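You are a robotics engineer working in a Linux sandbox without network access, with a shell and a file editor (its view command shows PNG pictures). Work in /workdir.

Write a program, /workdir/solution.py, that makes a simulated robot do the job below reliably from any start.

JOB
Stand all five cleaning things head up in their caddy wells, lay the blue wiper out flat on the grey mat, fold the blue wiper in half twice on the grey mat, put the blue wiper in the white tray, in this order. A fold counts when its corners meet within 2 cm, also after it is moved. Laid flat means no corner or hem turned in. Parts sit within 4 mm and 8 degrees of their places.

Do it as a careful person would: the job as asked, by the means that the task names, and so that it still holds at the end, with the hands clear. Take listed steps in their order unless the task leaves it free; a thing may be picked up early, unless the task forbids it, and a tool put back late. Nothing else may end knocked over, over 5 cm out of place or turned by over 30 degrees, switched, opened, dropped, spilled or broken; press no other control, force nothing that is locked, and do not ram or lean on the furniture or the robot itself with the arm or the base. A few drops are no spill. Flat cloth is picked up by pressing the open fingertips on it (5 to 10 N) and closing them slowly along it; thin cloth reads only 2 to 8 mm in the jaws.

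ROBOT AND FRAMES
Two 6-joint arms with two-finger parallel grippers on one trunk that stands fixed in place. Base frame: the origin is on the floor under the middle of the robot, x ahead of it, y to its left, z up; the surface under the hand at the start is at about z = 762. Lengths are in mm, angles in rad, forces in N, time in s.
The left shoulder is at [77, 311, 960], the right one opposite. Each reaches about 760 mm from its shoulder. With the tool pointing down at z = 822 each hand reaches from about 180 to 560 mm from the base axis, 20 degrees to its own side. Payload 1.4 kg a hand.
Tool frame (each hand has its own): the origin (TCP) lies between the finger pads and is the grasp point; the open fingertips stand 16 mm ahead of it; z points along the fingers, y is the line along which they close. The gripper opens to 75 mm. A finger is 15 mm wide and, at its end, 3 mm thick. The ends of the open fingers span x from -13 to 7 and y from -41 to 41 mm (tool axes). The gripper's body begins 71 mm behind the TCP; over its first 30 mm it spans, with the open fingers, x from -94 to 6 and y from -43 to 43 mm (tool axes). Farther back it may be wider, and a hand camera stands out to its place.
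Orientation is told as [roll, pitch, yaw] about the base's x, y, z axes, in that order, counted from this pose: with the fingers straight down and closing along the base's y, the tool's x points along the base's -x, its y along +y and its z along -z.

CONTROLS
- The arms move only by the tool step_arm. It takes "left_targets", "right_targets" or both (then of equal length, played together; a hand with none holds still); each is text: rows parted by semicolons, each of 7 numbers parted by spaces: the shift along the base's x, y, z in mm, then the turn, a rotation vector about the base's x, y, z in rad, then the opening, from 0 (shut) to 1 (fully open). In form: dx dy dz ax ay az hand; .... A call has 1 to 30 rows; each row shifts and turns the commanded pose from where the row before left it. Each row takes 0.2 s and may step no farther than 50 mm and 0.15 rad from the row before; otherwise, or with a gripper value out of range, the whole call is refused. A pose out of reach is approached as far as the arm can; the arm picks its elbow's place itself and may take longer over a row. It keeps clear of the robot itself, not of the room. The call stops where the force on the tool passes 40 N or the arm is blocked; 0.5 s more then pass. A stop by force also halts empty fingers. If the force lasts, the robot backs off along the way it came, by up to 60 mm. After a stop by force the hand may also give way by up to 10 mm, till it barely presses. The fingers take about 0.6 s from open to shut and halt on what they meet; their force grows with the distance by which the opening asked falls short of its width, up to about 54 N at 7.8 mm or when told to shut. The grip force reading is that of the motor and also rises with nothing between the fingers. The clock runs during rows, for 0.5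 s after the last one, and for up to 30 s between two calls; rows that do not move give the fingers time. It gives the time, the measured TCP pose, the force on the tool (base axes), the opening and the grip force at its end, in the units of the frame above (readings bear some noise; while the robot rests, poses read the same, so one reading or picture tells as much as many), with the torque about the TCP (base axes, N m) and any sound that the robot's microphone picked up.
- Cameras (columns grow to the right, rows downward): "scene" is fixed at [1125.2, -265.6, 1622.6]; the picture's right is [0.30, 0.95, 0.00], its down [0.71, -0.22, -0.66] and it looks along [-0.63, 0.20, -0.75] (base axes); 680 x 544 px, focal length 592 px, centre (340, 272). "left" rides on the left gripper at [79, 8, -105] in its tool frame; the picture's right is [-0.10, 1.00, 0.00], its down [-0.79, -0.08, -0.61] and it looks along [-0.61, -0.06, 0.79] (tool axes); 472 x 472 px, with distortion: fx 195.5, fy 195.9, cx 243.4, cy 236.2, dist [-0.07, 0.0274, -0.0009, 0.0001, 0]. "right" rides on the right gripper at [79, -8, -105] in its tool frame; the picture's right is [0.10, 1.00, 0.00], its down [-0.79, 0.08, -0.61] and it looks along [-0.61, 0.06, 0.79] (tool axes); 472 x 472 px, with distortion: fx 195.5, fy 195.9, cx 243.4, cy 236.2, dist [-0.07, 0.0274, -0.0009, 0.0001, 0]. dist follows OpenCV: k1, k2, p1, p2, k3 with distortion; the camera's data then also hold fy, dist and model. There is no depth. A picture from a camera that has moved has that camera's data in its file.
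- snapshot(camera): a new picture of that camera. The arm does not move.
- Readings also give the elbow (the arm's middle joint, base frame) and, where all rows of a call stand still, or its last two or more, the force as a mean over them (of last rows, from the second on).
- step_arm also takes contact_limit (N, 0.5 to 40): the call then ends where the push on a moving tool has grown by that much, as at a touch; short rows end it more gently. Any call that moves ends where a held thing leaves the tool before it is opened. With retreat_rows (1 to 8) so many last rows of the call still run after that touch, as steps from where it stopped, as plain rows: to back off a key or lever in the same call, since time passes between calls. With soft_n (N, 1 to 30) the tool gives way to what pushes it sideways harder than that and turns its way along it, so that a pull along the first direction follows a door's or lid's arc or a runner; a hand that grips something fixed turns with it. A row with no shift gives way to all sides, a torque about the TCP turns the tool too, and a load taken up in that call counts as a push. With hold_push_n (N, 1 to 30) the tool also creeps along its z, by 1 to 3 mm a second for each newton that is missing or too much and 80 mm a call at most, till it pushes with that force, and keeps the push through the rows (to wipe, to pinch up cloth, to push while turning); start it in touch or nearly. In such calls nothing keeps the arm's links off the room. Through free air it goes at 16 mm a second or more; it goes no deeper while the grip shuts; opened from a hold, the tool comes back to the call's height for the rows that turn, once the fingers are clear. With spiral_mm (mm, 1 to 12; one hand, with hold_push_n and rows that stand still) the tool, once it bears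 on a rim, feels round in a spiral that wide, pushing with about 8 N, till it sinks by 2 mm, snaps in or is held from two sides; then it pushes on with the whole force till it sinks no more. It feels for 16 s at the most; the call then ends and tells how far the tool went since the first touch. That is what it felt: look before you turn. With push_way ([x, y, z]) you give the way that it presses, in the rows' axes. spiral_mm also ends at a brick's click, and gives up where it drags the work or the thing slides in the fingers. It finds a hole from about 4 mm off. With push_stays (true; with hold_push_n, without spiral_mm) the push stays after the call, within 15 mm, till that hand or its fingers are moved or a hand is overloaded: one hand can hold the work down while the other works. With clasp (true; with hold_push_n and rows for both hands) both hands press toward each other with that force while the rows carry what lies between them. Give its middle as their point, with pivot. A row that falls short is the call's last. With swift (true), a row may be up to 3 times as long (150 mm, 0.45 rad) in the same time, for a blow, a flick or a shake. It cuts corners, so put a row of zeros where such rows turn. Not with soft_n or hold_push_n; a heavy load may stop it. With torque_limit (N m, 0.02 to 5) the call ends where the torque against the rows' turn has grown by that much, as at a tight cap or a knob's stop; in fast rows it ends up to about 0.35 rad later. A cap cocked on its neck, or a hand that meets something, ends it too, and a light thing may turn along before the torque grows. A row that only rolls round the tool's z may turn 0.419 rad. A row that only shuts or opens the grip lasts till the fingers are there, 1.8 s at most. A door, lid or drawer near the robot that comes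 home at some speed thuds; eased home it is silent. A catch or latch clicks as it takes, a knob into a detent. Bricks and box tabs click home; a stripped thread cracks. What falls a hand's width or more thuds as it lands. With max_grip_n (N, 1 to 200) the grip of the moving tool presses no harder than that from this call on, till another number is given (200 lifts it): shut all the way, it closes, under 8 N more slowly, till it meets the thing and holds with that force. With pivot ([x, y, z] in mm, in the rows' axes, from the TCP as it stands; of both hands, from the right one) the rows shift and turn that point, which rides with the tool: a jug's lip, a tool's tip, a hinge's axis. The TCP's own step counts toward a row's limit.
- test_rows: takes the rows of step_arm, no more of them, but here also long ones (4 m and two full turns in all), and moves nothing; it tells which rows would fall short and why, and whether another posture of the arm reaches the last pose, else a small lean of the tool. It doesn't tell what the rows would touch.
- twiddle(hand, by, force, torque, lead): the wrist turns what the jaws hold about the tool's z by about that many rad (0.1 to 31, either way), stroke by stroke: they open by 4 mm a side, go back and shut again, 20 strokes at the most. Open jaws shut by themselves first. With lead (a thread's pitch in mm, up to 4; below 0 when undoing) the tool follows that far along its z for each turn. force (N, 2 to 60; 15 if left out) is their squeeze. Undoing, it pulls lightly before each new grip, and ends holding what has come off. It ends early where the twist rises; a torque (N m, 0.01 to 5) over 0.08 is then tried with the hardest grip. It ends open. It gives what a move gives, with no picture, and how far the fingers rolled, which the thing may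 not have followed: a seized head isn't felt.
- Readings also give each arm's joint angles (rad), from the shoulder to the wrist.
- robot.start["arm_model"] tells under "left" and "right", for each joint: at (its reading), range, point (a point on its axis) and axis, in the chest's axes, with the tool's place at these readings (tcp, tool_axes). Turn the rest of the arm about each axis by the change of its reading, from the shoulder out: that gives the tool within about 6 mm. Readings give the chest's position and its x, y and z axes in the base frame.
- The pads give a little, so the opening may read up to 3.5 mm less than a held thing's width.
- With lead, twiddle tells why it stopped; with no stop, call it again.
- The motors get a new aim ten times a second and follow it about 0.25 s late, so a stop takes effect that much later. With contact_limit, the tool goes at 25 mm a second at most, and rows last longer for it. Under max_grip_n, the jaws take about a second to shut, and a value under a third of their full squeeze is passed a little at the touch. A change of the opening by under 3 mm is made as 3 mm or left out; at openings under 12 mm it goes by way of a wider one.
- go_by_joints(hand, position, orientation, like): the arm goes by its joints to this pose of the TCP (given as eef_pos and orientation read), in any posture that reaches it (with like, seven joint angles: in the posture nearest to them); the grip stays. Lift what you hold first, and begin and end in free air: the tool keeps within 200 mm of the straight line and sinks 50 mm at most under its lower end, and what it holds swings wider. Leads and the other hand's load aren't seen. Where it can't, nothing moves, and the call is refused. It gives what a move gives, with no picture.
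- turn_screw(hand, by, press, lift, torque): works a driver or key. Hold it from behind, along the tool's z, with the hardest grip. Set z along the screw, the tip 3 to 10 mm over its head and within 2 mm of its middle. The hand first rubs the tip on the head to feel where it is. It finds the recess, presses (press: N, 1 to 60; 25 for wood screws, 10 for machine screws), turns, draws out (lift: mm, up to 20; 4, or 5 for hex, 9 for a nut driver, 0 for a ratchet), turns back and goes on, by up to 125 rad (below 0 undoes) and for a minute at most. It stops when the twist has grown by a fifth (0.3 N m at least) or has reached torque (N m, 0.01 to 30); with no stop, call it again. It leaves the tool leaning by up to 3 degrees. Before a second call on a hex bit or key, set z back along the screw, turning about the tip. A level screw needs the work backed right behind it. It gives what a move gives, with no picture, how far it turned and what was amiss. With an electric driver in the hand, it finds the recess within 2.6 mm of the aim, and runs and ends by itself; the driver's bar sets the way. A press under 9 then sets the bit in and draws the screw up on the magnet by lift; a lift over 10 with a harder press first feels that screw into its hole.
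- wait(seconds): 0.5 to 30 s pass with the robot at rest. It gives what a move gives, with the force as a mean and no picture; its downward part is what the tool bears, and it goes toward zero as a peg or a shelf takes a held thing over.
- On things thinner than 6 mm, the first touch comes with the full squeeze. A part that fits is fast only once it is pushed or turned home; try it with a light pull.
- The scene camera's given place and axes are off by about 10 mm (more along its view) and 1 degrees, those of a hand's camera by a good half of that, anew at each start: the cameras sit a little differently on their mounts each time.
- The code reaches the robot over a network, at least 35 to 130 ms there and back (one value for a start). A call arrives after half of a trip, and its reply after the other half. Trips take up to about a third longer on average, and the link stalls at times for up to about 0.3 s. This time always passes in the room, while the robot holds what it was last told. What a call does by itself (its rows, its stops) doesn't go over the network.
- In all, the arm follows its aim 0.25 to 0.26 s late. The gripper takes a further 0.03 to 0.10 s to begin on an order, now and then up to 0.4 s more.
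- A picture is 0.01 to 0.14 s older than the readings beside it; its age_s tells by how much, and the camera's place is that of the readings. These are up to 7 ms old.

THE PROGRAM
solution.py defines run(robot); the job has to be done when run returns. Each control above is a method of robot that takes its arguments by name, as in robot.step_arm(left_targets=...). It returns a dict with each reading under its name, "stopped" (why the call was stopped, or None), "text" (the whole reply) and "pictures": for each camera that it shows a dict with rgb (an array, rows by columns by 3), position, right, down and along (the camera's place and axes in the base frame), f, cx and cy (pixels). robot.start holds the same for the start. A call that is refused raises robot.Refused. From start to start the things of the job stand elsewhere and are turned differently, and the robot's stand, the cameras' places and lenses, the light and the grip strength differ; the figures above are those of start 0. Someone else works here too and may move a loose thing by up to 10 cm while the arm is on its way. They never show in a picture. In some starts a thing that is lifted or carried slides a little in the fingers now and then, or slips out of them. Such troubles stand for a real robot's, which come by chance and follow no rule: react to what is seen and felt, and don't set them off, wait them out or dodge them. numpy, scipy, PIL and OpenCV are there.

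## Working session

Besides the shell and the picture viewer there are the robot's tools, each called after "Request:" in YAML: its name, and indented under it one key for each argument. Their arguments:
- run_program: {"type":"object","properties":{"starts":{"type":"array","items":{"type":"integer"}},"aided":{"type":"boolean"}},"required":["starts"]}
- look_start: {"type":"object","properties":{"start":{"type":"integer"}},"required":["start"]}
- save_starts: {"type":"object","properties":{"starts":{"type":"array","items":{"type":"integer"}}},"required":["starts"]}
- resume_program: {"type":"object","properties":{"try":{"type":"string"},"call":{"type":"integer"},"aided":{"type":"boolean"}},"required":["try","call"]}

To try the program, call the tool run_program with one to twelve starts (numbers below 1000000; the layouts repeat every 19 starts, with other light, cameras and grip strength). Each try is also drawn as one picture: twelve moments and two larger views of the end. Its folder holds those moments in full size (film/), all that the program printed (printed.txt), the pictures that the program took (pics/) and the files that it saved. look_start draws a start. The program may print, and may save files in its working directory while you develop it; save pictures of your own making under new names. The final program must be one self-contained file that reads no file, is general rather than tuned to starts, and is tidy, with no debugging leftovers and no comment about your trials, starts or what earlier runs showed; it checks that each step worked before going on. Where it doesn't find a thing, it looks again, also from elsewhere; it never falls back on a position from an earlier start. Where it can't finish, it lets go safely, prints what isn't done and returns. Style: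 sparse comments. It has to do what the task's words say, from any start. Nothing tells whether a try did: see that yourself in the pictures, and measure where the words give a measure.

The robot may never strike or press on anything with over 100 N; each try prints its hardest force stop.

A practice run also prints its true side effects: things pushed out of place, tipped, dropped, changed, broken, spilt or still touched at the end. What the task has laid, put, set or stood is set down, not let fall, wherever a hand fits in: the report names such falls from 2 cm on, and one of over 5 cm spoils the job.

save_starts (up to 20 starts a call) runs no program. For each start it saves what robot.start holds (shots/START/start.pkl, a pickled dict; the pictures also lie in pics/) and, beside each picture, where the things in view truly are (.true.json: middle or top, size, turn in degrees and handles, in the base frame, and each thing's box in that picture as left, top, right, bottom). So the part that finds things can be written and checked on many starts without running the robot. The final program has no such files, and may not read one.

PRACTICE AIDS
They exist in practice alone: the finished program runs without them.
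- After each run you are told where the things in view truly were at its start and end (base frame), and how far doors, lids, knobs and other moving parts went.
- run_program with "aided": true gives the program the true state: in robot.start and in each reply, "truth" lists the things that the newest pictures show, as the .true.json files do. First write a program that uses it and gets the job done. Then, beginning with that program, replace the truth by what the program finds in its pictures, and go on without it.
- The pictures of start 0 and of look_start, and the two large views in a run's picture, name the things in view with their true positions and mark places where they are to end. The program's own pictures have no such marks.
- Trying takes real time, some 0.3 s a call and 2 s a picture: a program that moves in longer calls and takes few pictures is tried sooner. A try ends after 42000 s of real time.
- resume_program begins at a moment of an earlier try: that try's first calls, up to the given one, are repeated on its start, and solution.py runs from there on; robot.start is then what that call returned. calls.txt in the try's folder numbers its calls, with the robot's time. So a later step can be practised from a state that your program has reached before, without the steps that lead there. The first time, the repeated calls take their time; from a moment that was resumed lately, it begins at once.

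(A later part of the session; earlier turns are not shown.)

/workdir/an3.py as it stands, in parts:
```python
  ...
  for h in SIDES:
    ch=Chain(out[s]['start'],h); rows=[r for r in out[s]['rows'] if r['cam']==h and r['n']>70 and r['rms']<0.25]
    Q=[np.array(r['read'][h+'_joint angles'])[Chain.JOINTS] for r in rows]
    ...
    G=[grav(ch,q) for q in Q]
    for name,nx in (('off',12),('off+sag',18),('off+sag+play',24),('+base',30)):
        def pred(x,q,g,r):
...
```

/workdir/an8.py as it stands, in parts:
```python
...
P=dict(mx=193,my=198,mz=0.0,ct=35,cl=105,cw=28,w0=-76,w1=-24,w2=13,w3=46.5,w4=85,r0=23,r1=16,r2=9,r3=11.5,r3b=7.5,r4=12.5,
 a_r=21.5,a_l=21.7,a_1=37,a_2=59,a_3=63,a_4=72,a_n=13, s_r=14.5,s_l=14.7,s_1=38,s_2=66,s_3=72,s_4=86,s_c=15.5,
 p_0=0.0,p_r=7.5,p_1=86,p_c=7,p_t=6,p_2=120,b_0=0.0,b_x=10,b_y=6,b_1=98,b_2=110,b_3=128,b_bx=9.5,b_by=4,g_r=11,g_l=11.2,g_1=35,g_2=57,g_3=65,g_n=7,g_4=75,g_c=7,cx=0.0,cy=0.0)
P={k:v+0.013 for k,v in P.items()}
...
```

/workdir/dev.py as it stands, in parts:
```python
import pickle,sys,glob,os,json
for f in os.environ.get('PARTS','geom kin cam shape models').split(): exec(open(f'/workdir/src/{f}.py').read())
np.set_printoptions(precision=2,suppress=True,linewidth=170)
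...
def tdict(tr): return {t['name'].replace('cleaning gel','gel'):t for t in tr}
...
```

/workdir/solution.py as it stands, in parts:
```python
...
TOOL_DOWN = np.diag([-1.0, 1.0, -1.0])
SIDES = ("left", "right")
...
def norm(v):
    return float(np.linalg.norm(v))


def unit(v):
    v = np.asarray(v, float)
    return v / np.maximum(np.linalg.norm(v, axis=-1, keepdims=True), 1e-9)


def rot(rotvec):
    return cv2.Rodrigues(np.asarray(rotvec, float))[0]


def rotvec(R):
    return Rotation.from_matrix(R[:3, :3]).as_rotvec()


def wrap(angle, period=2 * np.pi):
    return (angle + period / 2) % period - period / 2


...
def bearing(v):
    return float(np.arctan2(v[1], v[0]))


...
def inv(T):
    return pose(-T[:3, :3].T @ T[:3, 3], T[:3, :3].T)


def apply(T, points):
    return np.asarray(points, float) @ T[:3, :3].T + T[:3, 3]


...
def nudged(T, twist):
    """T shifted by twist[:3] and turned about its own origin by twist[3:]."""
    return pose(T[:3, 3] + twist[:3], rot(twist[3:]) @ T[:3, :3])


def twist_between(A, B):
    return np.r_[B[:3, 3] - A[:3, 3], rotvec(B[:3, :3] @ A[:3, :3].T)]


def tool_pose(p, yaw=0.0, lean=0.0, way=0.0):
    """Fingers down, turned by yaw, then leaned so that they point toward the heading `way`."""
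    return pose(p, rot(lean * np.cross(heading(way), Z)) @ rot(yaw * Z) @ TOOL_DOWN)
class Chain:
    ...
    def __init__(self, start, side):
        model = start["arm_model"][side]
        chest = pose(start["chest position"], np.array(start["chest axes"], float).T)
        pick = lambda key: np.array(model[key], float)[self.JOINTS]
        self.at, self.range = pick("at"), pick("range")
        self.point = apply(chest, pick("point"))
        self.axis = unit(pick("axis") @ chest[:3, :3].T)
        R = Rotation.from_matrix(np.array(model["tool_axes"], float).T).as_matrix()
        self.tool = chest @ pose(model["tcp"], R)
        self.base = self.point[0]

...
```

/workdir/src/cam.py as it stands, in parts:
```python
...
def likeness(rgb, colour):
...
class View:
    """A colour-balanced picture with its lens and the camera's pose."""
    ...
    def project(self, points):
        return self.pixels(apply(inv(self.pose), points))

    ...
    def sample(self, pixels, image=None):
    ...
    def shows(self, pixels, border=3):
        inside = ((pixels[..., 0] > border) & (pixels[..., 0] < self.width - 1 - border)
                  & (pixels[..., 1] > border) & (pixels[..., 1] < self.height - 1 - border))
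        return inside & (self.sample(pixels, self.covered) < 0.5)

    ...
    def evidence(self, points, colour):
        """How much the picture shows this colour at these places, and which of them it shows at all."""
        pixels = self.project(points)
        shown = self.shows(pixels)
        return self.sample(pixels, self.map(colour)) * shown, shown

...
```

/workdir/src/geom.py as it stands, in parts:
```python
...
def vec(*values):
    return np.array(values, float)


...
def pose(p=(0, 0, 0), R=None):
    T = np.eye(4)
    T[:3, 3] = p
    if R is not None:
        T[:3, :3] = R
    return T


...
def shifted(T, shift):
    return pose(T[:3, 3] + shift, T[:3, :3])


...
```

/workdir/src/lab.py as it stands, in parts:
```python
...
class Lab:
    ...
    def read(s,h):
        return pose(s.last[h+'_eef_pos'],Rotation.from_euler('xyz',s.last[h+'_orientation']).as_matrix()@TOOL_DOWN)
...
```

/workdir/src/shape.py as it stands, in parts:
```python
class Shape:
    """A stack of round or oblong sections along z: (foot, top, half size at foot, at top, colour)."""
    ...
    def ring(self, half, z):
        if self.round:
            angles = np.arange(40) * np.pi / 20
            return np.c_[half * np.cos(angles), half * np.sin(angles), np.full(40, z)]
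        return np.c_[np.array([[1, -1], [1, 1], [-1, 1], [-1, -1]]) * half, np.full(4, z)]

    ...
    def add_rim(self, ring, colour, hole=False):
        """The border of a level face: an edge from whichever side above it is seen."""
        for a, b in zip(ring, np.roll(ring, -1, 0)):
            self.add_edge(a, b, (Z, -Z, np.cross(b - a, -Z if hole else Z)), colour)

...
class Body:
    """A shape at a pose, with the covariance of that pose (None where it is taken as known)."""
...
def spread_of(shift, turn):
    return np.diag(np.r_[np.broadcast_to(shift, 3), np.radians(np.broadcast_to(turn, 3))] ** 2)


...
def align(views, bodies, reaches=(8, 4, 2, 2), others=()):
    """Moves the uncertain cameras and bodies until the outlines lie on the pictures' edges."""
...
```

```bash
cd /workdir; cat > src/models.py <<'E'
TABLE, MAT_TOP = 760.0, 761.2
MAT_HALF = vec(195.3, 200.3)
CADDY_HALF, CADDY_TOP = (106.0, 29.0), 34.2
# Each well's place along the caddy and its half size.
WELLS = {"alcohol dispenser": (-76.0, 22.5), "swab tube": (-24.0, 15.5), "flux pen": (14.0, 7.9),
         "board brush": (48.0, (10.7, 6.7)), "gel bottle": (86.0, 11.7)}
SHAPES = {
    "alcohol dispenser": Shape([(0, 34.7, 22.2, 22.2, "white"), (34.7, 60.3, 22, 22, "green"),
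                                (60.3, 64, 22.2, 22.2, "white"), (64, 72, 22.2, 15, "white"),
                                (72, 86, 14, 14, None), (86, 92, 15, 18, None)]),
    "swab tube": Shape([(0, 35, 15, 15, "frosted"), (35, 67.8, 15.2, 15.2, "orange"), (67.8, 71, 15, 15, None),
                        (71, 85, 15.5, 15.5, "orange")]),
    "flux pen": Shape([(0.5, 88.3, 7.5, 7.5, "yellow"), (88.3, 119, 7.5, 6.7, "black")]),
    "board brush": Shape([(0, 98, (10, 5), (10, 5), "black"), (98, 109.5, (10, 5), (10, 5), None),
                          (109.5, 128, (9.3, 5), (9.3, 5), "bristle")]),
    "gel bottle": Shape([(0, 32.7, 11, 11, "blue"), (32.7, 54.9, 11.3, 11.3, "white"), (54.9, 62.7, 11, 8.3, "blue"),
                         (62.7, 73.2, 6.7, 6.7, "white"), (73.2, 88, 3, 2, None)]),
}


def mat_shape():
    shape = Shape([(-2, 0, MAT_HALF, MAT_HALF, None)], step=9, beside="table")
    shape.add_rim(shape.ring(MAT_HALF, 0), "mat")
    return shape


def caddy_shape():
    shape = Shape([(0, CADDY_TOP, CADDY_HALF, CADDY_HALF, None)], step=4)
    shape.add_rim(shape.ring(CADDY_HALF, CADDY_TOP), "slate")
    for place, half in WELLS.values():
        shape.add_rim(Shape([(0, 1, half, half, None)]).ring(half, CADDY_TOP) + place * X, "slate", hole=True)
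    return shape


MAT, CADDY = mat_shape(), caddy_shape()
TRAY = Shape([(0, 25, (109, 109), (110, 110), "tray")], step=8)
E
cat > an9.py <<'E'
exec(open('dev.py').read())
out=pickle.load(open('cal.pkl','rb'))
for s in out:
    D=pickle.load(open(f'runs/004_start{s}/log.pkl','rb')); T=tdict(D['start']['truth']); c=np.array(T['grey mat']['top']); c[2]=MAT_TOP
    for e,r in zip(D['log'],out[s]['rows']):
        v=View(e['pic']); v.spread=spread_of(20,4); m=Body(MAT,pose(c)); align([v],[m],(36,24,14,8,4,2,2))
        r['C']=v.pose; r['n']=m.found; r['rms']=0.1; r['info']=v.info
    print([int(r['n']) for r in out[s]['rows']])
pickle.dump(out,open('cal.pkl','wb'))
E
python3 an9.py; sed -i "s/r\['n'\]>70/r['n']>85/; s/(('off',12),('off+sag',18),('off+sag+play',24),('+base',30))/(('off',12),('off+sag+play',24),('+base',30))/" an3.py; python3 an3.py | grep -v ==
```

```text
[231, 183, 195, 190, 186, 125, 168, 168, 172, 189, 156, 185, 152, 153, 179, 175, 160, 183, 203, 141, 145, 161, 135, 163, 182, 133, 130, 121, 178, 167, 154, 190, 165, 195, 178, 173, 146, 177, 149, 139, 148, 131, 152, 158, 180, 231]
[234, 190, 188, 132, 147, 181, 199, 140, 184, 121, 136, 187, 179, 134, 222, 192, 206, 187, 152, 166, 160, 198, 144, 147, 190, 160, 128, 135, 175, 165, 116, 116, 129, 141, 113, 200, 184, 183, 133, 180, 116, 166, 183, 132, 193, 220]
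[220, 181, 143, 200, 133, 142, 169, 193, 201, 163, 126, 139, 193, 133, 230, 195, 194, 165, 201, 145, 168, 187, 247, 181, 197, 214, 185, 206, 159, 121, 193, 195, 141, 164, 185, 183, 128, 140, 192, 132, 203, 200, 104, 193, 201, 220]
  off res mm [0.67 1.01 0.79] deg [0.13 0.14 0.12]
  off+sag+play res mm [0.57 0.99 0.7 ] deg [0.07 0.08 0.12]
     off [ 0.06  0.33 -2.41  1.39  1.27  2.12] mount [-1.91  1.53  5.24] [-0.6   0.04  0.01] sag [ 0.    0.01  0.31  0.15  0.25 -0.03] [ 0.    0.01 -0.09  0.33  0.1  -0.34] [] []
  +base res mm [0.44 0.5  0.42] deg [0.05 0.05 0.11]
     off [ 0.26 -0.72  0.16  0.76  1.2   2.33] mount [-2.06  2.5   2.56] [-0.58  0.05  0.01] sag [-0.    0.04  0.03  0.33  0.13 -0.04] [ 0.   -0.03  0.01  0.57  0.17 -0.44] [ 5.5  -0.77 -2.31] [ 0.05 -0.12 -0.01]
  off res mm [2.2  3.42 2.82] deg [0.21 0.24 0.15]
  off+sag+play res mm [1.99 3.31 1.51] deg [0.27 0.31 0.15]
     off [ -1.5    4.17 -12.3    7.01  -0.78  -1.9 ] mount [ 4.86 -5.43  6.3 ] [-0.29  0.31 -0.04] sag [-0.   -0.15  1.47 -0.74 -0.69 -0.02] [ 0.    0.14 -0.21  0.19  0.01 -0.19] [] []
  +base res mm [0.45 0.55 0.35] deg [0.06 0.06 0.12]
     off [-0.29  0.46 -0.17  4.46 -1.04 -0.68] mount [ 6.38 -3.31 -0.  ] [-0.18  0.26 -0.04] sag [-0.    0.03  0.11  0.39  0.29 -0.03] [ 0.    0.02 -0.01  0.26  0.12 -0.28] [20.35 -2.13 -1.66] [-0.09 -0.74 -0.01]
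  off res mm [0.96 0.74 0.51] deg [0.23 0.2  0.11]
  off+sag+play res mm [0.88 0.78 0.49] deg [0.2  0.18 0.12]
     off [ 1.1  -0.65 -1.74  0.15  2.55 -2.07] mount [ 1.15  3.4  10.23] [0.21 0.25 0.34] sag [-0.    0.07  0.36 -0.07 -1.12  0.04] [-0.   -0.03 -0.07 -0.16  0.27  0.48] [] []
  +base res mm [0.52 0.64 0.28] deg [0.04 0.05 0.09]
     off [ 0.61  0.06  0.02 -0.23  2.11 -2.46] mount [1.6  3.24 9.73] [0.28 0.27 0.3 ] sag [-0.    0.04  0.04  0.31  0.16  0.02] [0.   0.   0.   0.16 0.16 0.16] [ 0.57 -3.12 -1.29] [-0.04 -0.9  -0.02]
  off res mm [2.38 2.42 2.32] deg [0.19 0.36 0.16]
  off+sag+play res mm [2.34 2.43 1.88] deg [0.21 0.37 0.16]
     off [-0.49  2.07 -7.27  4.44  1.49  0.23] mount [ 3.4  -2.96  5.  ] [-0.55 -0.32 -0.4 ] sag [ 0.   -0.05  0.88 -0.57 -1.16  0.03] [-0.    0.08 -0.18  0.14  0.2   0.28] [] []
  +base res mm [1.96 2.59 1.4 ] deg [0.04 0.32 0.12]
     off [ 0.11  0.29 -0.4   3.05  1.15  0.89] mount [ 3.73 -1.23  0.25] [-0.5  -0.27 -0.31] sag [ 0.    0.05  0.1   0.36  0.24 -0.  ] [ 0.    0.01 -0.02  0.19  0.19 -0.04] [13.16  1.68 -4.14] [ 0.09 -1.03  0.  ]
  off res mm [8.04 4.74 3.8 ] deg [0.2  1.16 0.09]
  off+sag+play res mm [8.01 4.72 3.45] deg [0.19 1.14 0.08]
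     off [ 0.17  1.88 -6.9   3.32  1.58 -1.27] mount [ 4.04 -1.76 -6.44] [ 0.61 -0.42 -0.38] sag [-0.   -0.03  0.93 -0.46 -0.76  0.03] [-0.    0.07 -0.18  0.1   0.05  0.35] [] []
  +base res mm [8.06 5.2  3.12] deg [0.08 1.16 0.08]
     off [ 0.32  0.53 -1.43  2.45  1.16 -1.09] mount [ 4.37 -1.33 -9.3 ] [ 0.7  -0.45 -0.46] sag [ 0.    0.03  0.34  0.07 -0.    0.01] [ 0.    0.02 -0.06  0.08  0.19  0.05] [10.77 -0.98 -1.48] [ 0.12 -0.99 -0.01]
  off res mm [1.69 1.6  1.37] deg [0.14 0.14 0.13]
  off+sag+play res mm [1.59 1.6  1.14] deg [0.14 0.14 0.13]
     off [-1.11  1.15 -5.41  3.8  -1.07  0.54] mount [-0.07 -1.53 11.36] [-0.6  -0.08 -0.07] sag [-0.    0.    0.74 -0.48 -0.15  0.03] [-0.    0.05 -0.16 -0.39  0.06  0.31] [] []
  +base res mm [0.43 0.59 0.32] deg [0.05 0.05 0.11]
     off [-0.22  0.45 -1.63  2.46 -1.36  1.47] mount [ 0.37 -0.1   8.52] [-0.54 -0.03  0.03] sag [0.   0.03 0.26 0.13 0.09 0.02] [-0.    0.02 -0.06  0.12  0.17  0.17] [ 8.85 -4.13 -3.3 ] [-0.23 -0.68 -0.01]
```

```bash
cd /workdir
cat > src/kin.py <<'E'
def turns(axis, angles):
    """Rotation matrices about one axis for an array of angles."""
    K = np.cross(np.eye(3), axis)
    angles = np.asarray(angles, float)[..., None, None]
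    return np.eye(3) + np.sin(angles) * K + (1 - np.cos(angles)) * (K @ K)


class Chain:
    """Kinematics of an arm with a base turn, three parallel joints and two crossing wrist joints."""

    JOINTS = [0, 1, 3, 4, 5, 6]

    def __init__(self, start, side):
        model = start["arm_model"][side]
        chest = pose(start["chest position"])
        pick = lambda key: np.array(model[key], float)[self.JOINTS]
        self.at, self.range = pick("at"), pick("range")
        self.point, self.axis = apply(chest, pick("point")), unit(pick("axis"))
        R = Rotation.from_matrix(np.array(model["tool_axes"], float).T).as_matrix()
        self.tool = chest @ pose(model["tcp"], R)
        self.base = self.point[0]
        self.outward = np.cross(self.axis[1], Z)
        wrist = self.point[4] + self.axis[4] * ((self.point[5] - self.point[4]) @ self.axis[4])
        self.wrist = apply(inv(self.tool), wrist)
        self.links = self.in_plane(np.array([*self.point[1:4], wrist]))

    def in_plane(self, points):
        """Height plus i times reach: a turn of the parallel joints is then a complex factor."""
        return points[..., 2] + 1j * ((points - self.base) @ self.outward)

    def frames(self, q):
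        """Tool pose, joint points and joint axes for joint angles (..., 6)."""
        q = np.asarray(q, float)
        R, t = np.broadcast_to(np.eye(3), q.shape[:-1] + (3, 3)), np.zeros(3)
        points, axes = [], []
        for j in range(6):
            points.append(R @ self.point[j] + t)
            axes.append(R @ self.axis[j])
            R = R @ turns(self.axis[j], q[..., j] - self.at[j])
            t = points[j] - R @ self.point[j]
        T = np.zeros(q.shape[:-1] + (4, 4))
        T[..., :3, :3], T[..., :3, 3], T[..., 3, 3] = R, t, 1
        return T @ self.tool, np.stack(points, -2), np.stack(axes, -2)

    def forward(self, q):
        return self.frames(q)[0]

    def inverse(self, T):
        """Joint angles (elbow up) for tool poses (..., 4, 4); beyond its reach the elbow's is far out of range."""
        R = T[..., :3, :3]
        wrist = R @ self.wrist + T[..., :3, 3] - self.base
        swing = wrap(np.arctan2(wrist[..., 1], wrist[..., 0]) - bearing(self.outward))
        M = turns(Z, -swing) @ R @ self.tool[:3, :3].T
        across, fifth, sixth = self.axis[1], self.axis[4], self.axis[5]
        aim = M @ sixth
        slope, level = across @ np.cross(fifth, sixth), across @ sixth
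        sway = np.arcsin(np.clip(aim @ across * np.sign(slope), -1, 1)) - np.arctan(level / slope)
        flat = lambda v: v[..., 2] + 1j * (v @ self.outward)
        pitch = np.angle(flat(aim) / flat(turns(fifth, sway) @ sixth))
        spun = np.swapaxes(turns(across, pitch) @ turns(fifth, sway), -1, -2) @ M @ fifth
        roll = np.arctan2(spun @ np.cross(sixth, fifth), spun @ fifth)
        upper, fore, last = np.diff(self.links)
        span = (wrist[..., 2] + self.base[2] + 1j * np.hypot(wrist[..., 0], wrist[..., 1])
                - last * np.exp(1j * pitch) - self.links[0])
        cosine = (np.abs(span) ** 2 - abs(upper) ** 2 - abs(fore) ** 2) / (2 * abs(upper) * abs(fore))
        elbow = np.arccos(np.clip(cosine, -1, 1)) - np.angle(fore / upper)
        shoulder = np.angle(span / (upper + fore * np.exp(1j * elbow)))
        q = self.at + np.stack([swing * self.axis[0, 2], shoulder, elbow - np.maximum(cosine - 1, 0) * 5,
                                pitch - shoulder - elbow, sway, roll], -1)
        middle = self.range.mean(1)
        return middle + wrap(q - middle)

    def margin(self, q):
        """How far the joints are from their ends; a nearly straight elbow counts as one."""
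        low = self.range[:, 0] + vec(0, 0, 0.25, 0, 0.1, 0)
        high = self.range[:, 1] - vec(0, 0, 0, 0, 0.1, 0)
        return np.minimum(q - low, high - q).min(-1)

    def loads(self, q):
        """Rough gravity torques on the joints, N m."""
        T, points, axes = self.frames(q)
        hand = T[..., :3, :3] @ vec(-45, 0, -90) + T[..., :3, 3]
        centres = np.concatenate([(points[..., 1:5, :] + points[..., 2:6, :]) / 2, hand[..., None, :]], -2)
        weights = vec(11.8, 8.8, 4.4, 3.9, 6.9) * (np.arange(1, 6) >= np.arange(6)[:, None])
        moments = weights @ centres - weights.sum(1)[:, None] * points
        return (np.cross(moments, -Z) * axes).sum(-1) / 1000
E
cat > src/arm.py <<'E'
FINGERTIP = vec(5.0, 38.3, 16.0)


class Arm:
    """One arm, with a model of how its true pose departs from the readings, learned from its camera."""

    # Joint offsets, base shift and turn, camera shift and turn, sag, play.
    USUAL = np.r_[np.zeros(18), np.radians([0.04, 0.07, 0.33, 0.2, 0.17])]
    DOUBT = np.r_[np.radians([0.5, 0.6, 0.8, 3, 2, 2]), 14, 5, 4, np.radians([0.2, 0.7, 0.1]),
                  4, 4, 7, np.radians([0.5] * 3), np.radians([0.03, 0.06, 0.15, 0.15, 0.1])]

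    def __init__(self, start, side):
        self.side, self.sign = side, 1 if side == "left" else -1
        self.chain = Chain(start, side)
        self.error, self.doubt = self.USUAL.copy(), np.diag(self.DOUBT ** 2)
        self.sightings, self.tips = [], []
        self.opening = 1.0
        self.take(start)
        self.command = self.reading
        self.mount = inv(self.reading) @ View(start["pictures"][side]).told

    def take(self, reply):
        get = lambda key: np.array(reply[f"{self.side}_{key}"], float)
        self.reading = pose(get("eef_pos"), Rotation.from_euler("xyz", get("orientation")).as_matrix() @ TOOL_DOWN)
        self.joints = self.chain.inverse(self.reading)
        self.force, self.gap, self.squeeze = get("contact_force"), float(get("finger_gap")), float(get("finger_force"))

    def slack(self, q, error):
        loads = self.chain.loads(q)
        slack = error[:6] + loads * np.r_[0, error[18:21], 0, 0]
        return slack + np.tanh(loads * 10) * np.r_[0, 0, 0, error[21:23], 0]

    def footing(self, error):
        return nudged(pose(self.chain.base), error[6:12]) @ pose(-self.chain.base)

    def tool_at(self, q, error=None):
        error = self.error if error is None else error
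        return self.footing(error) @ self.chain.forward(q + self.slack(q, error))

    def true_mount(self, error=None):
        return self.mount @ nudged(np.eye(4), (self.error if error is None else error)[12:18])

    def joints_for(self, T):
        q = self.chain.inverse(inv(self.footing(self.error)) @ T)
        return q - self.slack(q - self.slack(q, self.error), self.error)

    def reaches(self, T, margin=0.04):
        return self.chain.margin(self.joints_for(np.asarray(T))) > margin

    @property
    def pose(self):
        return self.tool_at(self.joints)

    @property
    def aim(self):
        return self.tool_at(self.chain.inverse(self.command))

    @property
    def tip(self):
        return apply(self.pose, 16 * Z)

    def camera_spread(self, q):
        camera = lambda error: self.tool_at(q, error) @ self.true_mount(error)
        now = camera(self.error)
        J = np.array([twist_between(now, camera(self.error + step)) for step in np.diag(self.DOUBT) * 0.01]).T
        J /= self.DOUBT * 0.01
        return J @ self.doubt @ J.T + spread_of(0.7, 0.15)

    def add_sighting(self, view, q):
        noise = spread_of(0.4, 0.1)
        values, vectors = np.linalg.eigh(view.info @ np.linalg.inv(np.eye(6) + noise @ view.info))
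        self.sightings.append((q, view.pose, (vectors * np.sqrt(np.maximum(values, 0))).T))

    def add_fingertips(self, view):
        """Measures the points of the open fingers where they stand against the mat."""
        for way in (-1, 1):
            point = FINGERTIP * vec(1, way, 1)
            u, v = np.round(view.pixels(apply(inv(self.true_mount()), point))).astype(int)
            patch = view.image[v - 24:v + 25, u - 22:u + 23].mean(2)
            dark = cv2.resize(patch, None, fx=4, fy=4, interpolation=cv2.INTER_CUBIC) < 0.68 * np.median(patch[:8])
            rows = np.flatnonzero(dark.any(1))
            if len(rows) and 8 < rows[0] < 170 and np.median(view.map("mat")[v - 24:v + 4, u - 22:u + 23]) > 0.7:
                columns = np.nonzero(dark[rows[0]:rows[0] + 8])[1]
                if np.ptp(columns) < 32:
                    apex = (vec(columns.mean(), rows[0] - 0.5) + 0.5) / 4 - 0.5 + (u - 22, v - 24)
                    self.tips.append((point, apex, view.pixels))

    def calibrate(self):
        q, seen, roots = (np.array(column) for column in zip(*self.sightings))

        def misses(scaled):
            error = self.USUAL + scaled * self.DOUBT
            mount = self.true_mount(error)
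            cameras = self.tool_at(q, error) @ mount
            turn = Rotation.from_matrix(cameras[:, :3, :3] @ seen[:, :3, :3].transpose(0, 2, 1)).as_rotvec()
            twist = np.c_[cameras[:, :3, 3] - seen[:, :3, 3], turn]
            tips = [(pixels(apply(inv(mount), point)) - apex) / 0.6 for point, apex, pixels in self.tips]
            return np.r_[(roots @ twist[..., None]).ravel(), np.ravel(tips), scaled]

        first = (self.error - self.USUAL) / self.DOUBT
        fit = optimize.least_squares(misses, first, loss="soft_l1", f_scale=2.5, max_nfev=15)
        self.error = self.USUAL + fit.x * self.DOUBT
        self.doubt = np.linalg.inv(fit.jac.T @ fit.jac + 0.1 * np.eye(len(first))) * np.outer(self.DOUBT, self.DOUBT)
E
cat > src/rig.py <<'E'
class Trouble(Exception):
    """Something that the current step can't cope with."""


def between(A, B, count):
    twist = twist_between(A, B)
    return [nudged(A, twist * (k + 1) / count) for k in range(count)]


def steps_for(A, B, speed):
    twist = twist_between(A, B)
    return max(1, int(np.ceil(max(norm(twist[:3]) / speed, norm(twist[3:]) / min(0.13, speed / 200)))))


def find_square(view, colour, half, z):
    """Pose of the level rectangle of this colour that stands out best from the table, with its score."""
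    cell, best = 6.0, (-1.0, None)
    ticks = np.arange(-150, 151) * cell
    for yaw in np.radians(np.arange(-45, 45, 5)):
        frame = pose((450, 0, z), rot(yaw * Z))
        points = apply(frame, np.stack(np.meshgrid(ticks, ticks, [0], indexing="ij"), -1)[:, :, 0])
        own, table = (view.evidence(points, name)[0] for name in (colour, "table"))
        inner, outer = (tuple(np.round(2 * (np.array(half)[::-1] + more) / cell).astype(int) | 1) for more in (-3, 20))
        total = lambda image, size: cv2.boxFilter(image, -1, size, normalize=False, borderType=cv2.BORDER_CONSTANT)
        ring = (total(table - own, outer) - total(table - own, inner)) / (np.prod(outer) - np.prod(inner))
        score = (total(own - table, inner) / np.prod(inner) + ring) / 2
        at = np.unravel_index(score.argmax(), score.shape)
        if score[at] > best[0]:
            best = (float(score[at]), pose(points[at], frame[:3, :3]))
    return best


class Rig:
    """The robot: motion in true poses, and pictures with true camera poses."""

    def __init__(self, robot):
        self.robot = robot
        self.arms = {side: Arm(robot.start, side) for side in SIDES}
        self.left, self.right = self.arms["left"], self.arms["right"]
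        self.gains = {camera: vec(1.06, 1, 1) for camera in ("scene", *SIDES)}
        self.scene_pose = self.mat = None
        self.reply = robot.start

    def other(self, arm):
        return self.right if arm is self.left else self.left

    def note(self, reply):
        self.reply = reply
        for arm in self.arms.values():
            arm.take(reply)

    def wait(self, seconds):
        self.note(self.robot.wait(seconds=seconds))

    def play(self, paths, openings=None, **options):
        """Plays one row for each true pose; False if the robot stopped or fell short."""
        count = max(len(path) for path in paths.values())
        commands, grips = {}, {}
        for arm, path in paths.items():
            path = np.array(list(path) + [path[-1]] * (count - len(path)))
            commands[arm] = arm.chain.forward(arm.joints_for(path))
            grips[arm] = np.broadcast_to((openings or {}).get(arm, arm.opening), count)
        rows = {arm: [] for arm in paths}
        for k in range(count):
            before = {arm: commands[arm][k - 1] if k else arm.command for arm in paths}
            parts = max(steps_for(before[arm], commands[arm][k], 49) for arm in paths)
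            for arm in paths:
                twist = twist_between(before[arm], commands[arm][k]) / parts
                twist[np.abs(twist) < vec(*[0.02] * 3, *[1e-4] * 3)] = 0
                rows[arm] += [np.r_[twist, grips[arm][k]]] * parts
        for first in range(0, len(rows[arm]), 30):
            batch = {arm: rows[arm][first:first + 30] for arm in paths}
            text = {arm.side + "_targets": ";".join(" ".join(f"{v:.5f}" for v in row) for row in batch[arm]) for arm in paths}
            self.note(self.robot.step_arm(**text, **options))
            stopped = self.reply["stopped"] or any("out of reach" in key for key in self.reply)
            for arm in paths:
                arm.opening = batch[arm][-1][6]
                for row in batch[arm]:
                    arm.command = nudged(arm.command, row[:6])
                if stopped or "hold_push_n" in options or "soft_n" in options:
                    arm.command = arm.reading
            if stopped:
                log("stopped", self.reply["stopped"], [self.reply[key] for key in self.reply if "out of reach" in key])  #DBG
                return False
        return True

    def move(self, goals, speed=40, openings=None, rest=0, **options):
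        """Straight moves, together, through one pose or a list of poses for each arm."""
        stops = {arm: [arm.aim] + list(np.reshape(goal, (-1, 4, 4))) for arm, goal in goals.items()}
        paths = {arm: [] for arm in goals}
        for k in range(1, len(next(iter(stops.values())))):
            count = max(steps_for(way[k - 1], way[k], speed) for way in stops.values())
            for arm, way in stops.items():
                paths[arm] += between(way[k - 1], way[k], count)
        return self.play({arm: path + path[-1:] * rest for arm, path in paths.items()}, openings, **options)

    def swing(self, arm, goal, openings=None):
        """A move along which the joints turn evenly."""
        path = self.joint_path(arm, arm.aim, goal)
        return self.play({arm: path}, openings)

    def joint_path(self, arm, start, goal, speed=42):
        first, last = arm.joints_for(np.array([start, goal]))
        rough = arm.tool_at(np.linspace(first, last, 7))
        count = int(np.ceil(max(steps_for(a, b, speed / 8) for a, b in zip(rough, rough[1:])) * 6 / 8))
        count = max(steps_for(start, goal, speed), int(np.ceil(6 * max(
            max(norm(t[:3]) / speed, norm(t[3:]) / 0.125) for t in map(twist_between, rough, rough[1:])))))
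        return arm.tool_at(np.linspace(first, last, count + 1)[1:])

    def grip(self, openings, rows=1, **options):
        still = {arm: [arm.aim] * rows for arm in openings}
        ramps = {arm: np.linspace(arm.opening, value, rows + 1)[1:] for arm, value in openings.items()}
        return self.play(still, ramps, **options)

    def look(self, camera, picture=None):
        picture = picture or self.robot.snapshot(camera=camera)["pictures"][camera]
        view = View(picture, self.gains[camera])
        view.name = camera
        if camera in self.arms:
            arm = self.arms[camera]
            view.pose = arm.pose @ arm.true_mount()
        elif self.scene_pose is not None:
            view.pose = self.scene_pose
        record(self, view, picture)  #DBG
        return view

    def balance(self, view):
        ticks = np.linspace(-0.9, 0.9, 25)
        points = apply(self.mat.pose, np.stack(np.meshgrid(*np.outer(MAT_HALF, ticks), [0]), -1).reshape(-1, 3))
        pixels = view.project(points)
        colours = view.sample(pixels[view.shows(pixels)])
        colours = colours[likeness(colours, "white") > 0.1]
        if len(colours) > 40:
            grey = np.median(colours, 0)
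            self.gains[view.name] = self.gains[view.name] * (140 if view.name == "scene" else grey[1]) / grey

    def find_mat(self):
        """Finds the mat, which then is the landmark for all cameras."""
        view = self.look("scene")
        score, place = find_square(view, "white", MAT_HALF, MAT_TOP)
        self.mat = Body(MAT, place, spread_of((15, 15, 0.01), (0.001, 0.001, 4)))
        self.balance(view)
        view = self.look("scene")
        view.spread = spread_of(10, 0.7)
        align([view], [self.mat], (14, 8, 4, 2, 2))
        self.mat.spread, self.scene_pose = None, view.pose
        return score > 0.3 and self.mat.share > 0.5

    def learn(self, arm):
        """Takes a picture with the hand's camera and improves the arm's model from the mat in it."""
        view = self.look(arm.side)
        self.register(arm, view)
        return view

    def register(self, arm, view):
        view.spread = arm.camera_spread(arm.joints)
        doubt = np.sqrt(np.diag(view.spread))
        reach = min(40, 3 + 2 * doubt[:3].max() + 450 * doubt[3:].max())
        told = view.pose
        align([view], [self.mat], [r for r in (40, 28, 18, 12, 8, 5) if r <= 1.4 * reach] + [3, 2, 2])
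        view.spread = None
        log("register", arm.side, "reach %.0f found %.0f share %.2f" % (reach, self.mat.found, self.mat.share),  #DBG
            twist_between(told, view.pose) * vec(1, 1, 1, 57.3, 57.3, 57.3))  #DBG
        if self.mat.found < 50 or self.mat.share < 0.45:
            view.pose = told
            return False
        arm.add_sighting(view, arm.joints)
        arm.calibrate()
        return True

    def calibrate(self, arm):
        """Shows the mat to the hand's camera from several postures."""
        centre, side = self.mat.pose[:3, 3], arm.sign
        looks = [(-20, 20, 235, 0.0, 0.15, 0.0), (10, 110, 200, -0.9, 0.3, -0.6), (30, -40, 180, 0.7, 0.35, 0.0),
                 (110, 90, 190, -1.5, 0.55, 0.0), (-70, 120, 170, -0.5, 0.5, -1.6), (-60, 10, 240, 0.2, 0.55, 0.2),
                 (-40, 170, 230, -1.3, 0.3, 1.0)]
        for x, y, z, yaw, lean, way in looks:
            place = centre + vec(x, y * side, z)
            place[0] = max(place[0], 350)
            for back in range(0, 200, 20):
                goal = tool_pose(place - back * unit((place - arm.chain.base) * vec(1, 1, 0)), yaw * side, lean, way * side)
                if arm.reaches(goal, 0.08):
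                    self.swing(arm, goal, {arm: 1.0})
                    self.wait(0.5)
                    view = self.look(arm.side)
                    if self.register(arm, view):
                        if len(arm.sightings) == 1:
                            self.balance(view)
                        arm.add_fingertips(view)
                    break
        if len(arm.sightings) < 3:
            raise Trouble(f"the {arm.side} hand's camera could not be calibrated on the mat")
        arm.calibrate()

    def park(self, arm):
        self.swing(arm, tool_pose((270, 440 * arm.sign, 1010), 0.5 * arm.sign, 0.15, 0.6 * arm.sign))
E
cat > src/debug.py <<'E'
import pickle, os
np.set_printoptions(precision=2, suppress=True, linewidth=200)
LOG = []
STATE = {}
def log(*a):
    print("[%.0f]" % STATE["rig"].reply.get("t", 0) if "rig" in STATE else "", *a, flush=True)
class Spy:
    def __init__(s, robot):
        s.r = robot; s.start = robot.start; s.Refused = robot.Refused; s.truth = robot.start.get("truth"); s.n = 0
    def __getattr__(s, name):
        f = getattr(s.r, name)
        def call(**k):
            r = f(**k); s.n += 1
            if name == "snapshot": s.truth = r.get("truth")
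            return r
        return call
def record(rig, view, picture):
    STATE["rig"] = rig
    view.number = rig.robot.n
    LOG.append(dict(n=rig.robot.n, cam=view.name, view=view, lens={k: v for k, v in picture.items() if k != "rgb"}, gain=rig.gains[view.name].copy(),
                    truth=rig.robot.truth, tools={s: a.pose for s, a in rig.arms.items()}, gaps={s: a.gap for s, a in rig.arms.items()},
                    joints={s: a.joints for s, a in rig.arms.items()}, t=rig.reply.get("t"), tag=STATE.get("tag")))
    for e in LOG[-12:-11]:
        if "view" in e: e["pose"] = e.pop("view").pose
def dump(rig, **more):
    out = [{**{k: v for k, v in e.items() if k != "view"}, **({"pose": e["view"].pose} if "view" in e else {})} for e in LOG]
    arms = {s: dict(error=a.error, doubt=a.doubt, mount=a.mount, tips=[t[:2] for t in a.tips], sightings=a.sightings) for s, a in rig.arms.items()}
    start = {k: v for k, v in rig.robot.start.items() if k != "pictures"}
    pickle.dump(dict(log=out, arms=arms, mat=rig.mat.pose if rig.mat else None, scene=rig.scene_pose, start=start, gains=rig.gains, **more), open("log.pkl", "wb"))
def truth(rig, name):
    return next((t for t in rig.robot.truth or [] if name in t["name"]), None)
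E
cat > build.py <<'E'
import sys,re
# build.py main.py [final]: concatenates the parts
parts=open('/workdir/parts.txt').read().split()
final=len(sys.argv)>2
txt=[open(f'/workdir/src/{p}.py').read().rstrip('\n') for p in parts if not(final and p=='debug')]+[open(sys.argv[1]).read().rstrip('\n')]
s='\n\n\n'.join(txt)+'\n'
if final: s=''.join(l for l in s.splitlines(True) if '#DBG' not in l)
open('/workdir/solution.py','w').write(s); compile(s,'solution.py','exec')
E
echo "geom debug kin cam shape models arm rig" > parts.txt
sed -i "s/os.environ.get('PARTS','geom kin cam shape models').split()/open('\/workdir\/parts.txt').read().split()/" dev.py
cat > exp_cal2.py <<'E'
def run(robot):
    rig=Rig(Spy(robot))
    print('mat',rig.find_mat(),rig.mat.share,rig.mat.pose[:3,3],np.degrees(rotvec(rig.mat.pose)),truth(rig,'grey mat')['top'])
    rig.park(rig.left)
    for arm in (rig.right,rig.left):
        t0=time.process_time()
        rig.calibrate(arm); e=arm.error
        print(arm.side,len(arm.sightings),len(arm.tips),'cpu',time.process_time()-t0,np.degrees(e[:6]),e[6:9],np.degrees(e[9:12]),e[12:15],np.degrees(e[15:18]),np.degrees(e[18:]))
        rig.park(arm)
    dump(rig)
E
python3 build.py exp_cal2.py; cat > t1.py <<'E'
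exec(open('dev.py').read())
for s in range(19):
    d=pickle.load(open(f'shots/{s}/start.pkl','rb')); T=tdict(json.load(open(f'shots/{s}/pics/000_scene.true.json'))['things'])
    v=View(d['pictures']['scene']); t0=time.time(); sc,P=find_square(v,'white',MAT_HALF,MAT_TOP); sc2,P2=find_square(v,'tray',(110,110),775)
    a=Arm(d,'left'); q=np.random.default_rng(0).uniform(*(a.chain.range.T*[[1],[1]]),(200,6)); q[:,2]=np.clip(q[:,2],.3,2.2); q[:,1]=np.clip(q[:,1],0,1); q[:,4]=np.clip(q[:,4],.3,2.8)
    e=np.abs(a.chain.inverse(a.chain.forward(q))-q).max(1)
    print(s,round(sc,2),P[:3,3]-T['grey mat']['top'],round(sc2,2),P2[:3,3]-T['wiper tray']['top'],round(time.time()-t0,2),np.median(e).round(4),(e>.01).sum(),np.abs(a.joints-np.array(d['left_joint angles'])[Chain.JOINTS]).max().round(4))
E
python3 t1.py
```

```text
0 0.89 [ 13.  -10.   -0.8] 0.77 [ 6. -9. 11.] 0.48 0.0002 6 0.001
1 0.58 [19.  -8.  -0.8] 0.68 [ 9.63 -9.69 11.  ] 0.48 0.0002 6 0.0013
2 0.63 [-33.  -10.   -0.8] 0.5 [-271.  230.   11.] 0.52 0.0002 6 0.0007
3 0.88 [-9.  10.  -0.8] 0.73 [-16.   1.  11.] 0.54 0.0004 10 0.001
4 0.86 [ -1.  -20.   -0.8] 0.69 [ -0.06 -22.1   11.  ] 0.49 0.0001 6 0.0016
5 0.67 [-31.   12.   -0.8] 0.58 [-38.   7.  11.] 0.47 0.0001 6 0.0019
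6 0.88 [ 3.  18.  -0.8] 0.55 [ 8.83 26.55 11.  ] 0.47 0.0002 6 0.001
7 0.76 [ -9.  -22.   -0.8] 0.61 [  6.2  -23.85  11.  ] 0.45 0.0001 5 0.0012
8 0.75 [-23.   34.   -0.8] 0.69 [-25.  24.  11.] 0.54 0.0001 6 0.002
9 0.96 [-17.   14.   -0.8] 0.69 [-17.  22.  11.] 0.51 0.0001 6 0.0014
10 0.8 [-5.   6.  -0.8] 0.71 [-7.67  1.28 11.  ] 0.55 0.0004 9 0.0019
11 0.96 [-3.  -6.  -0.8] 0.58 [-11.19  -3.65  11.  ] 0.51 0.0004 7 0.001
12 0.81 [27.  -2.  -0.8] 0.71 [12.55  2.05 11.  ] 0.57 0.0002 6 0.001
13 0.82 [11.  -6.  -0.8] 0.75 [ 5.73 -9.39 11.  ] 0.47 0.0002 6 0.0011
14 0.89 [-9.  16.  -0.8] 0.9 [-13.  18.  11.] 0.55 0.0002 5 0.0015
15 0.84 [25.   4.  -0.8] 0.83 [ 9.  3. 11.] 0.49 0.0001 5 0.002
16 0.86 [-1.   4.  -0.8] 0.81 [-8.  5. 11.] 0.55 0.0002 6 0.0011
17 0.87 [ 3.  -4.  -0.8] 0.74 [ 0.63 -3.57 11.  ] 0.47 0.0001 6 0.0018
18 0.81 [-5.  16.  -0.8] 0.58 [-10.2   21.73  11.  ] 0.54 0.0002 6 0.0017
```

```bash
cd /workdir; python3 - <<'E'
import re
s=open('src/rig.py').read()
s=s.replace('''        told = view.pose
        align(''','''        told = view.pose
        if not arm.sightings:
            view.pose = shifted(told, self.mat.pose[:3, 3] - find_square(view, "white", MAT_HALF, MAT_TOP)[1][:3, 3])
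        align(''')
s=s.replace('''        arm.add_sighting(view, arm.joints)
        arm.calibrate()
        return True''','''        if not self.left.sightings + self.right.sightings:
            # The hand knows its place better than the scene camera knows the mat's.
            shift = (told[:3, 3] - view.eye) * vec(1, 1, 0)
            view.pose, self.mat.pose, self.scene_pose = (shifted(T, shift) for T in (view.pose, self.mat.pose, self.scene_pose))
        arm.add_sighting(view, arm.joints)
        arm.calibrate()
        return True''')
s=s.replace('''        count = int(np.ceil(max(steps_for(a, b, speed / 8) for a, b in zip(rough, rough[1:])) * 6 / 8))
        count = max(steps_for(start, goal, speed), int(np.ceil(6 * max(
            max(norm(t[:3]) / speed, norm(t[3:]) / 0.125) for t in map(twist_between, rough, rough[1:])))))
''','''        count = max(steps_for(a, b, speed / 6) for a, b in zip(rough, rough[1:]))
''')
s=s.replace("norm(twist[3:]) / min(0.13, speed / 200)","norm(twist[3:]) * 335 / speed")
open('src/rig.py','w').write(s)
s=open('src/arm.py').read()
s=s.replace("14, 5, 4, np.radians([0.2, 0.7, 0.1])","17, 10, 4, np.radians([0.2, 0.7, 1.0])")
open('src/arm.py','w').write(s)
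E
python3 build.py exp_cal2.py
```

```text
(no output)
```

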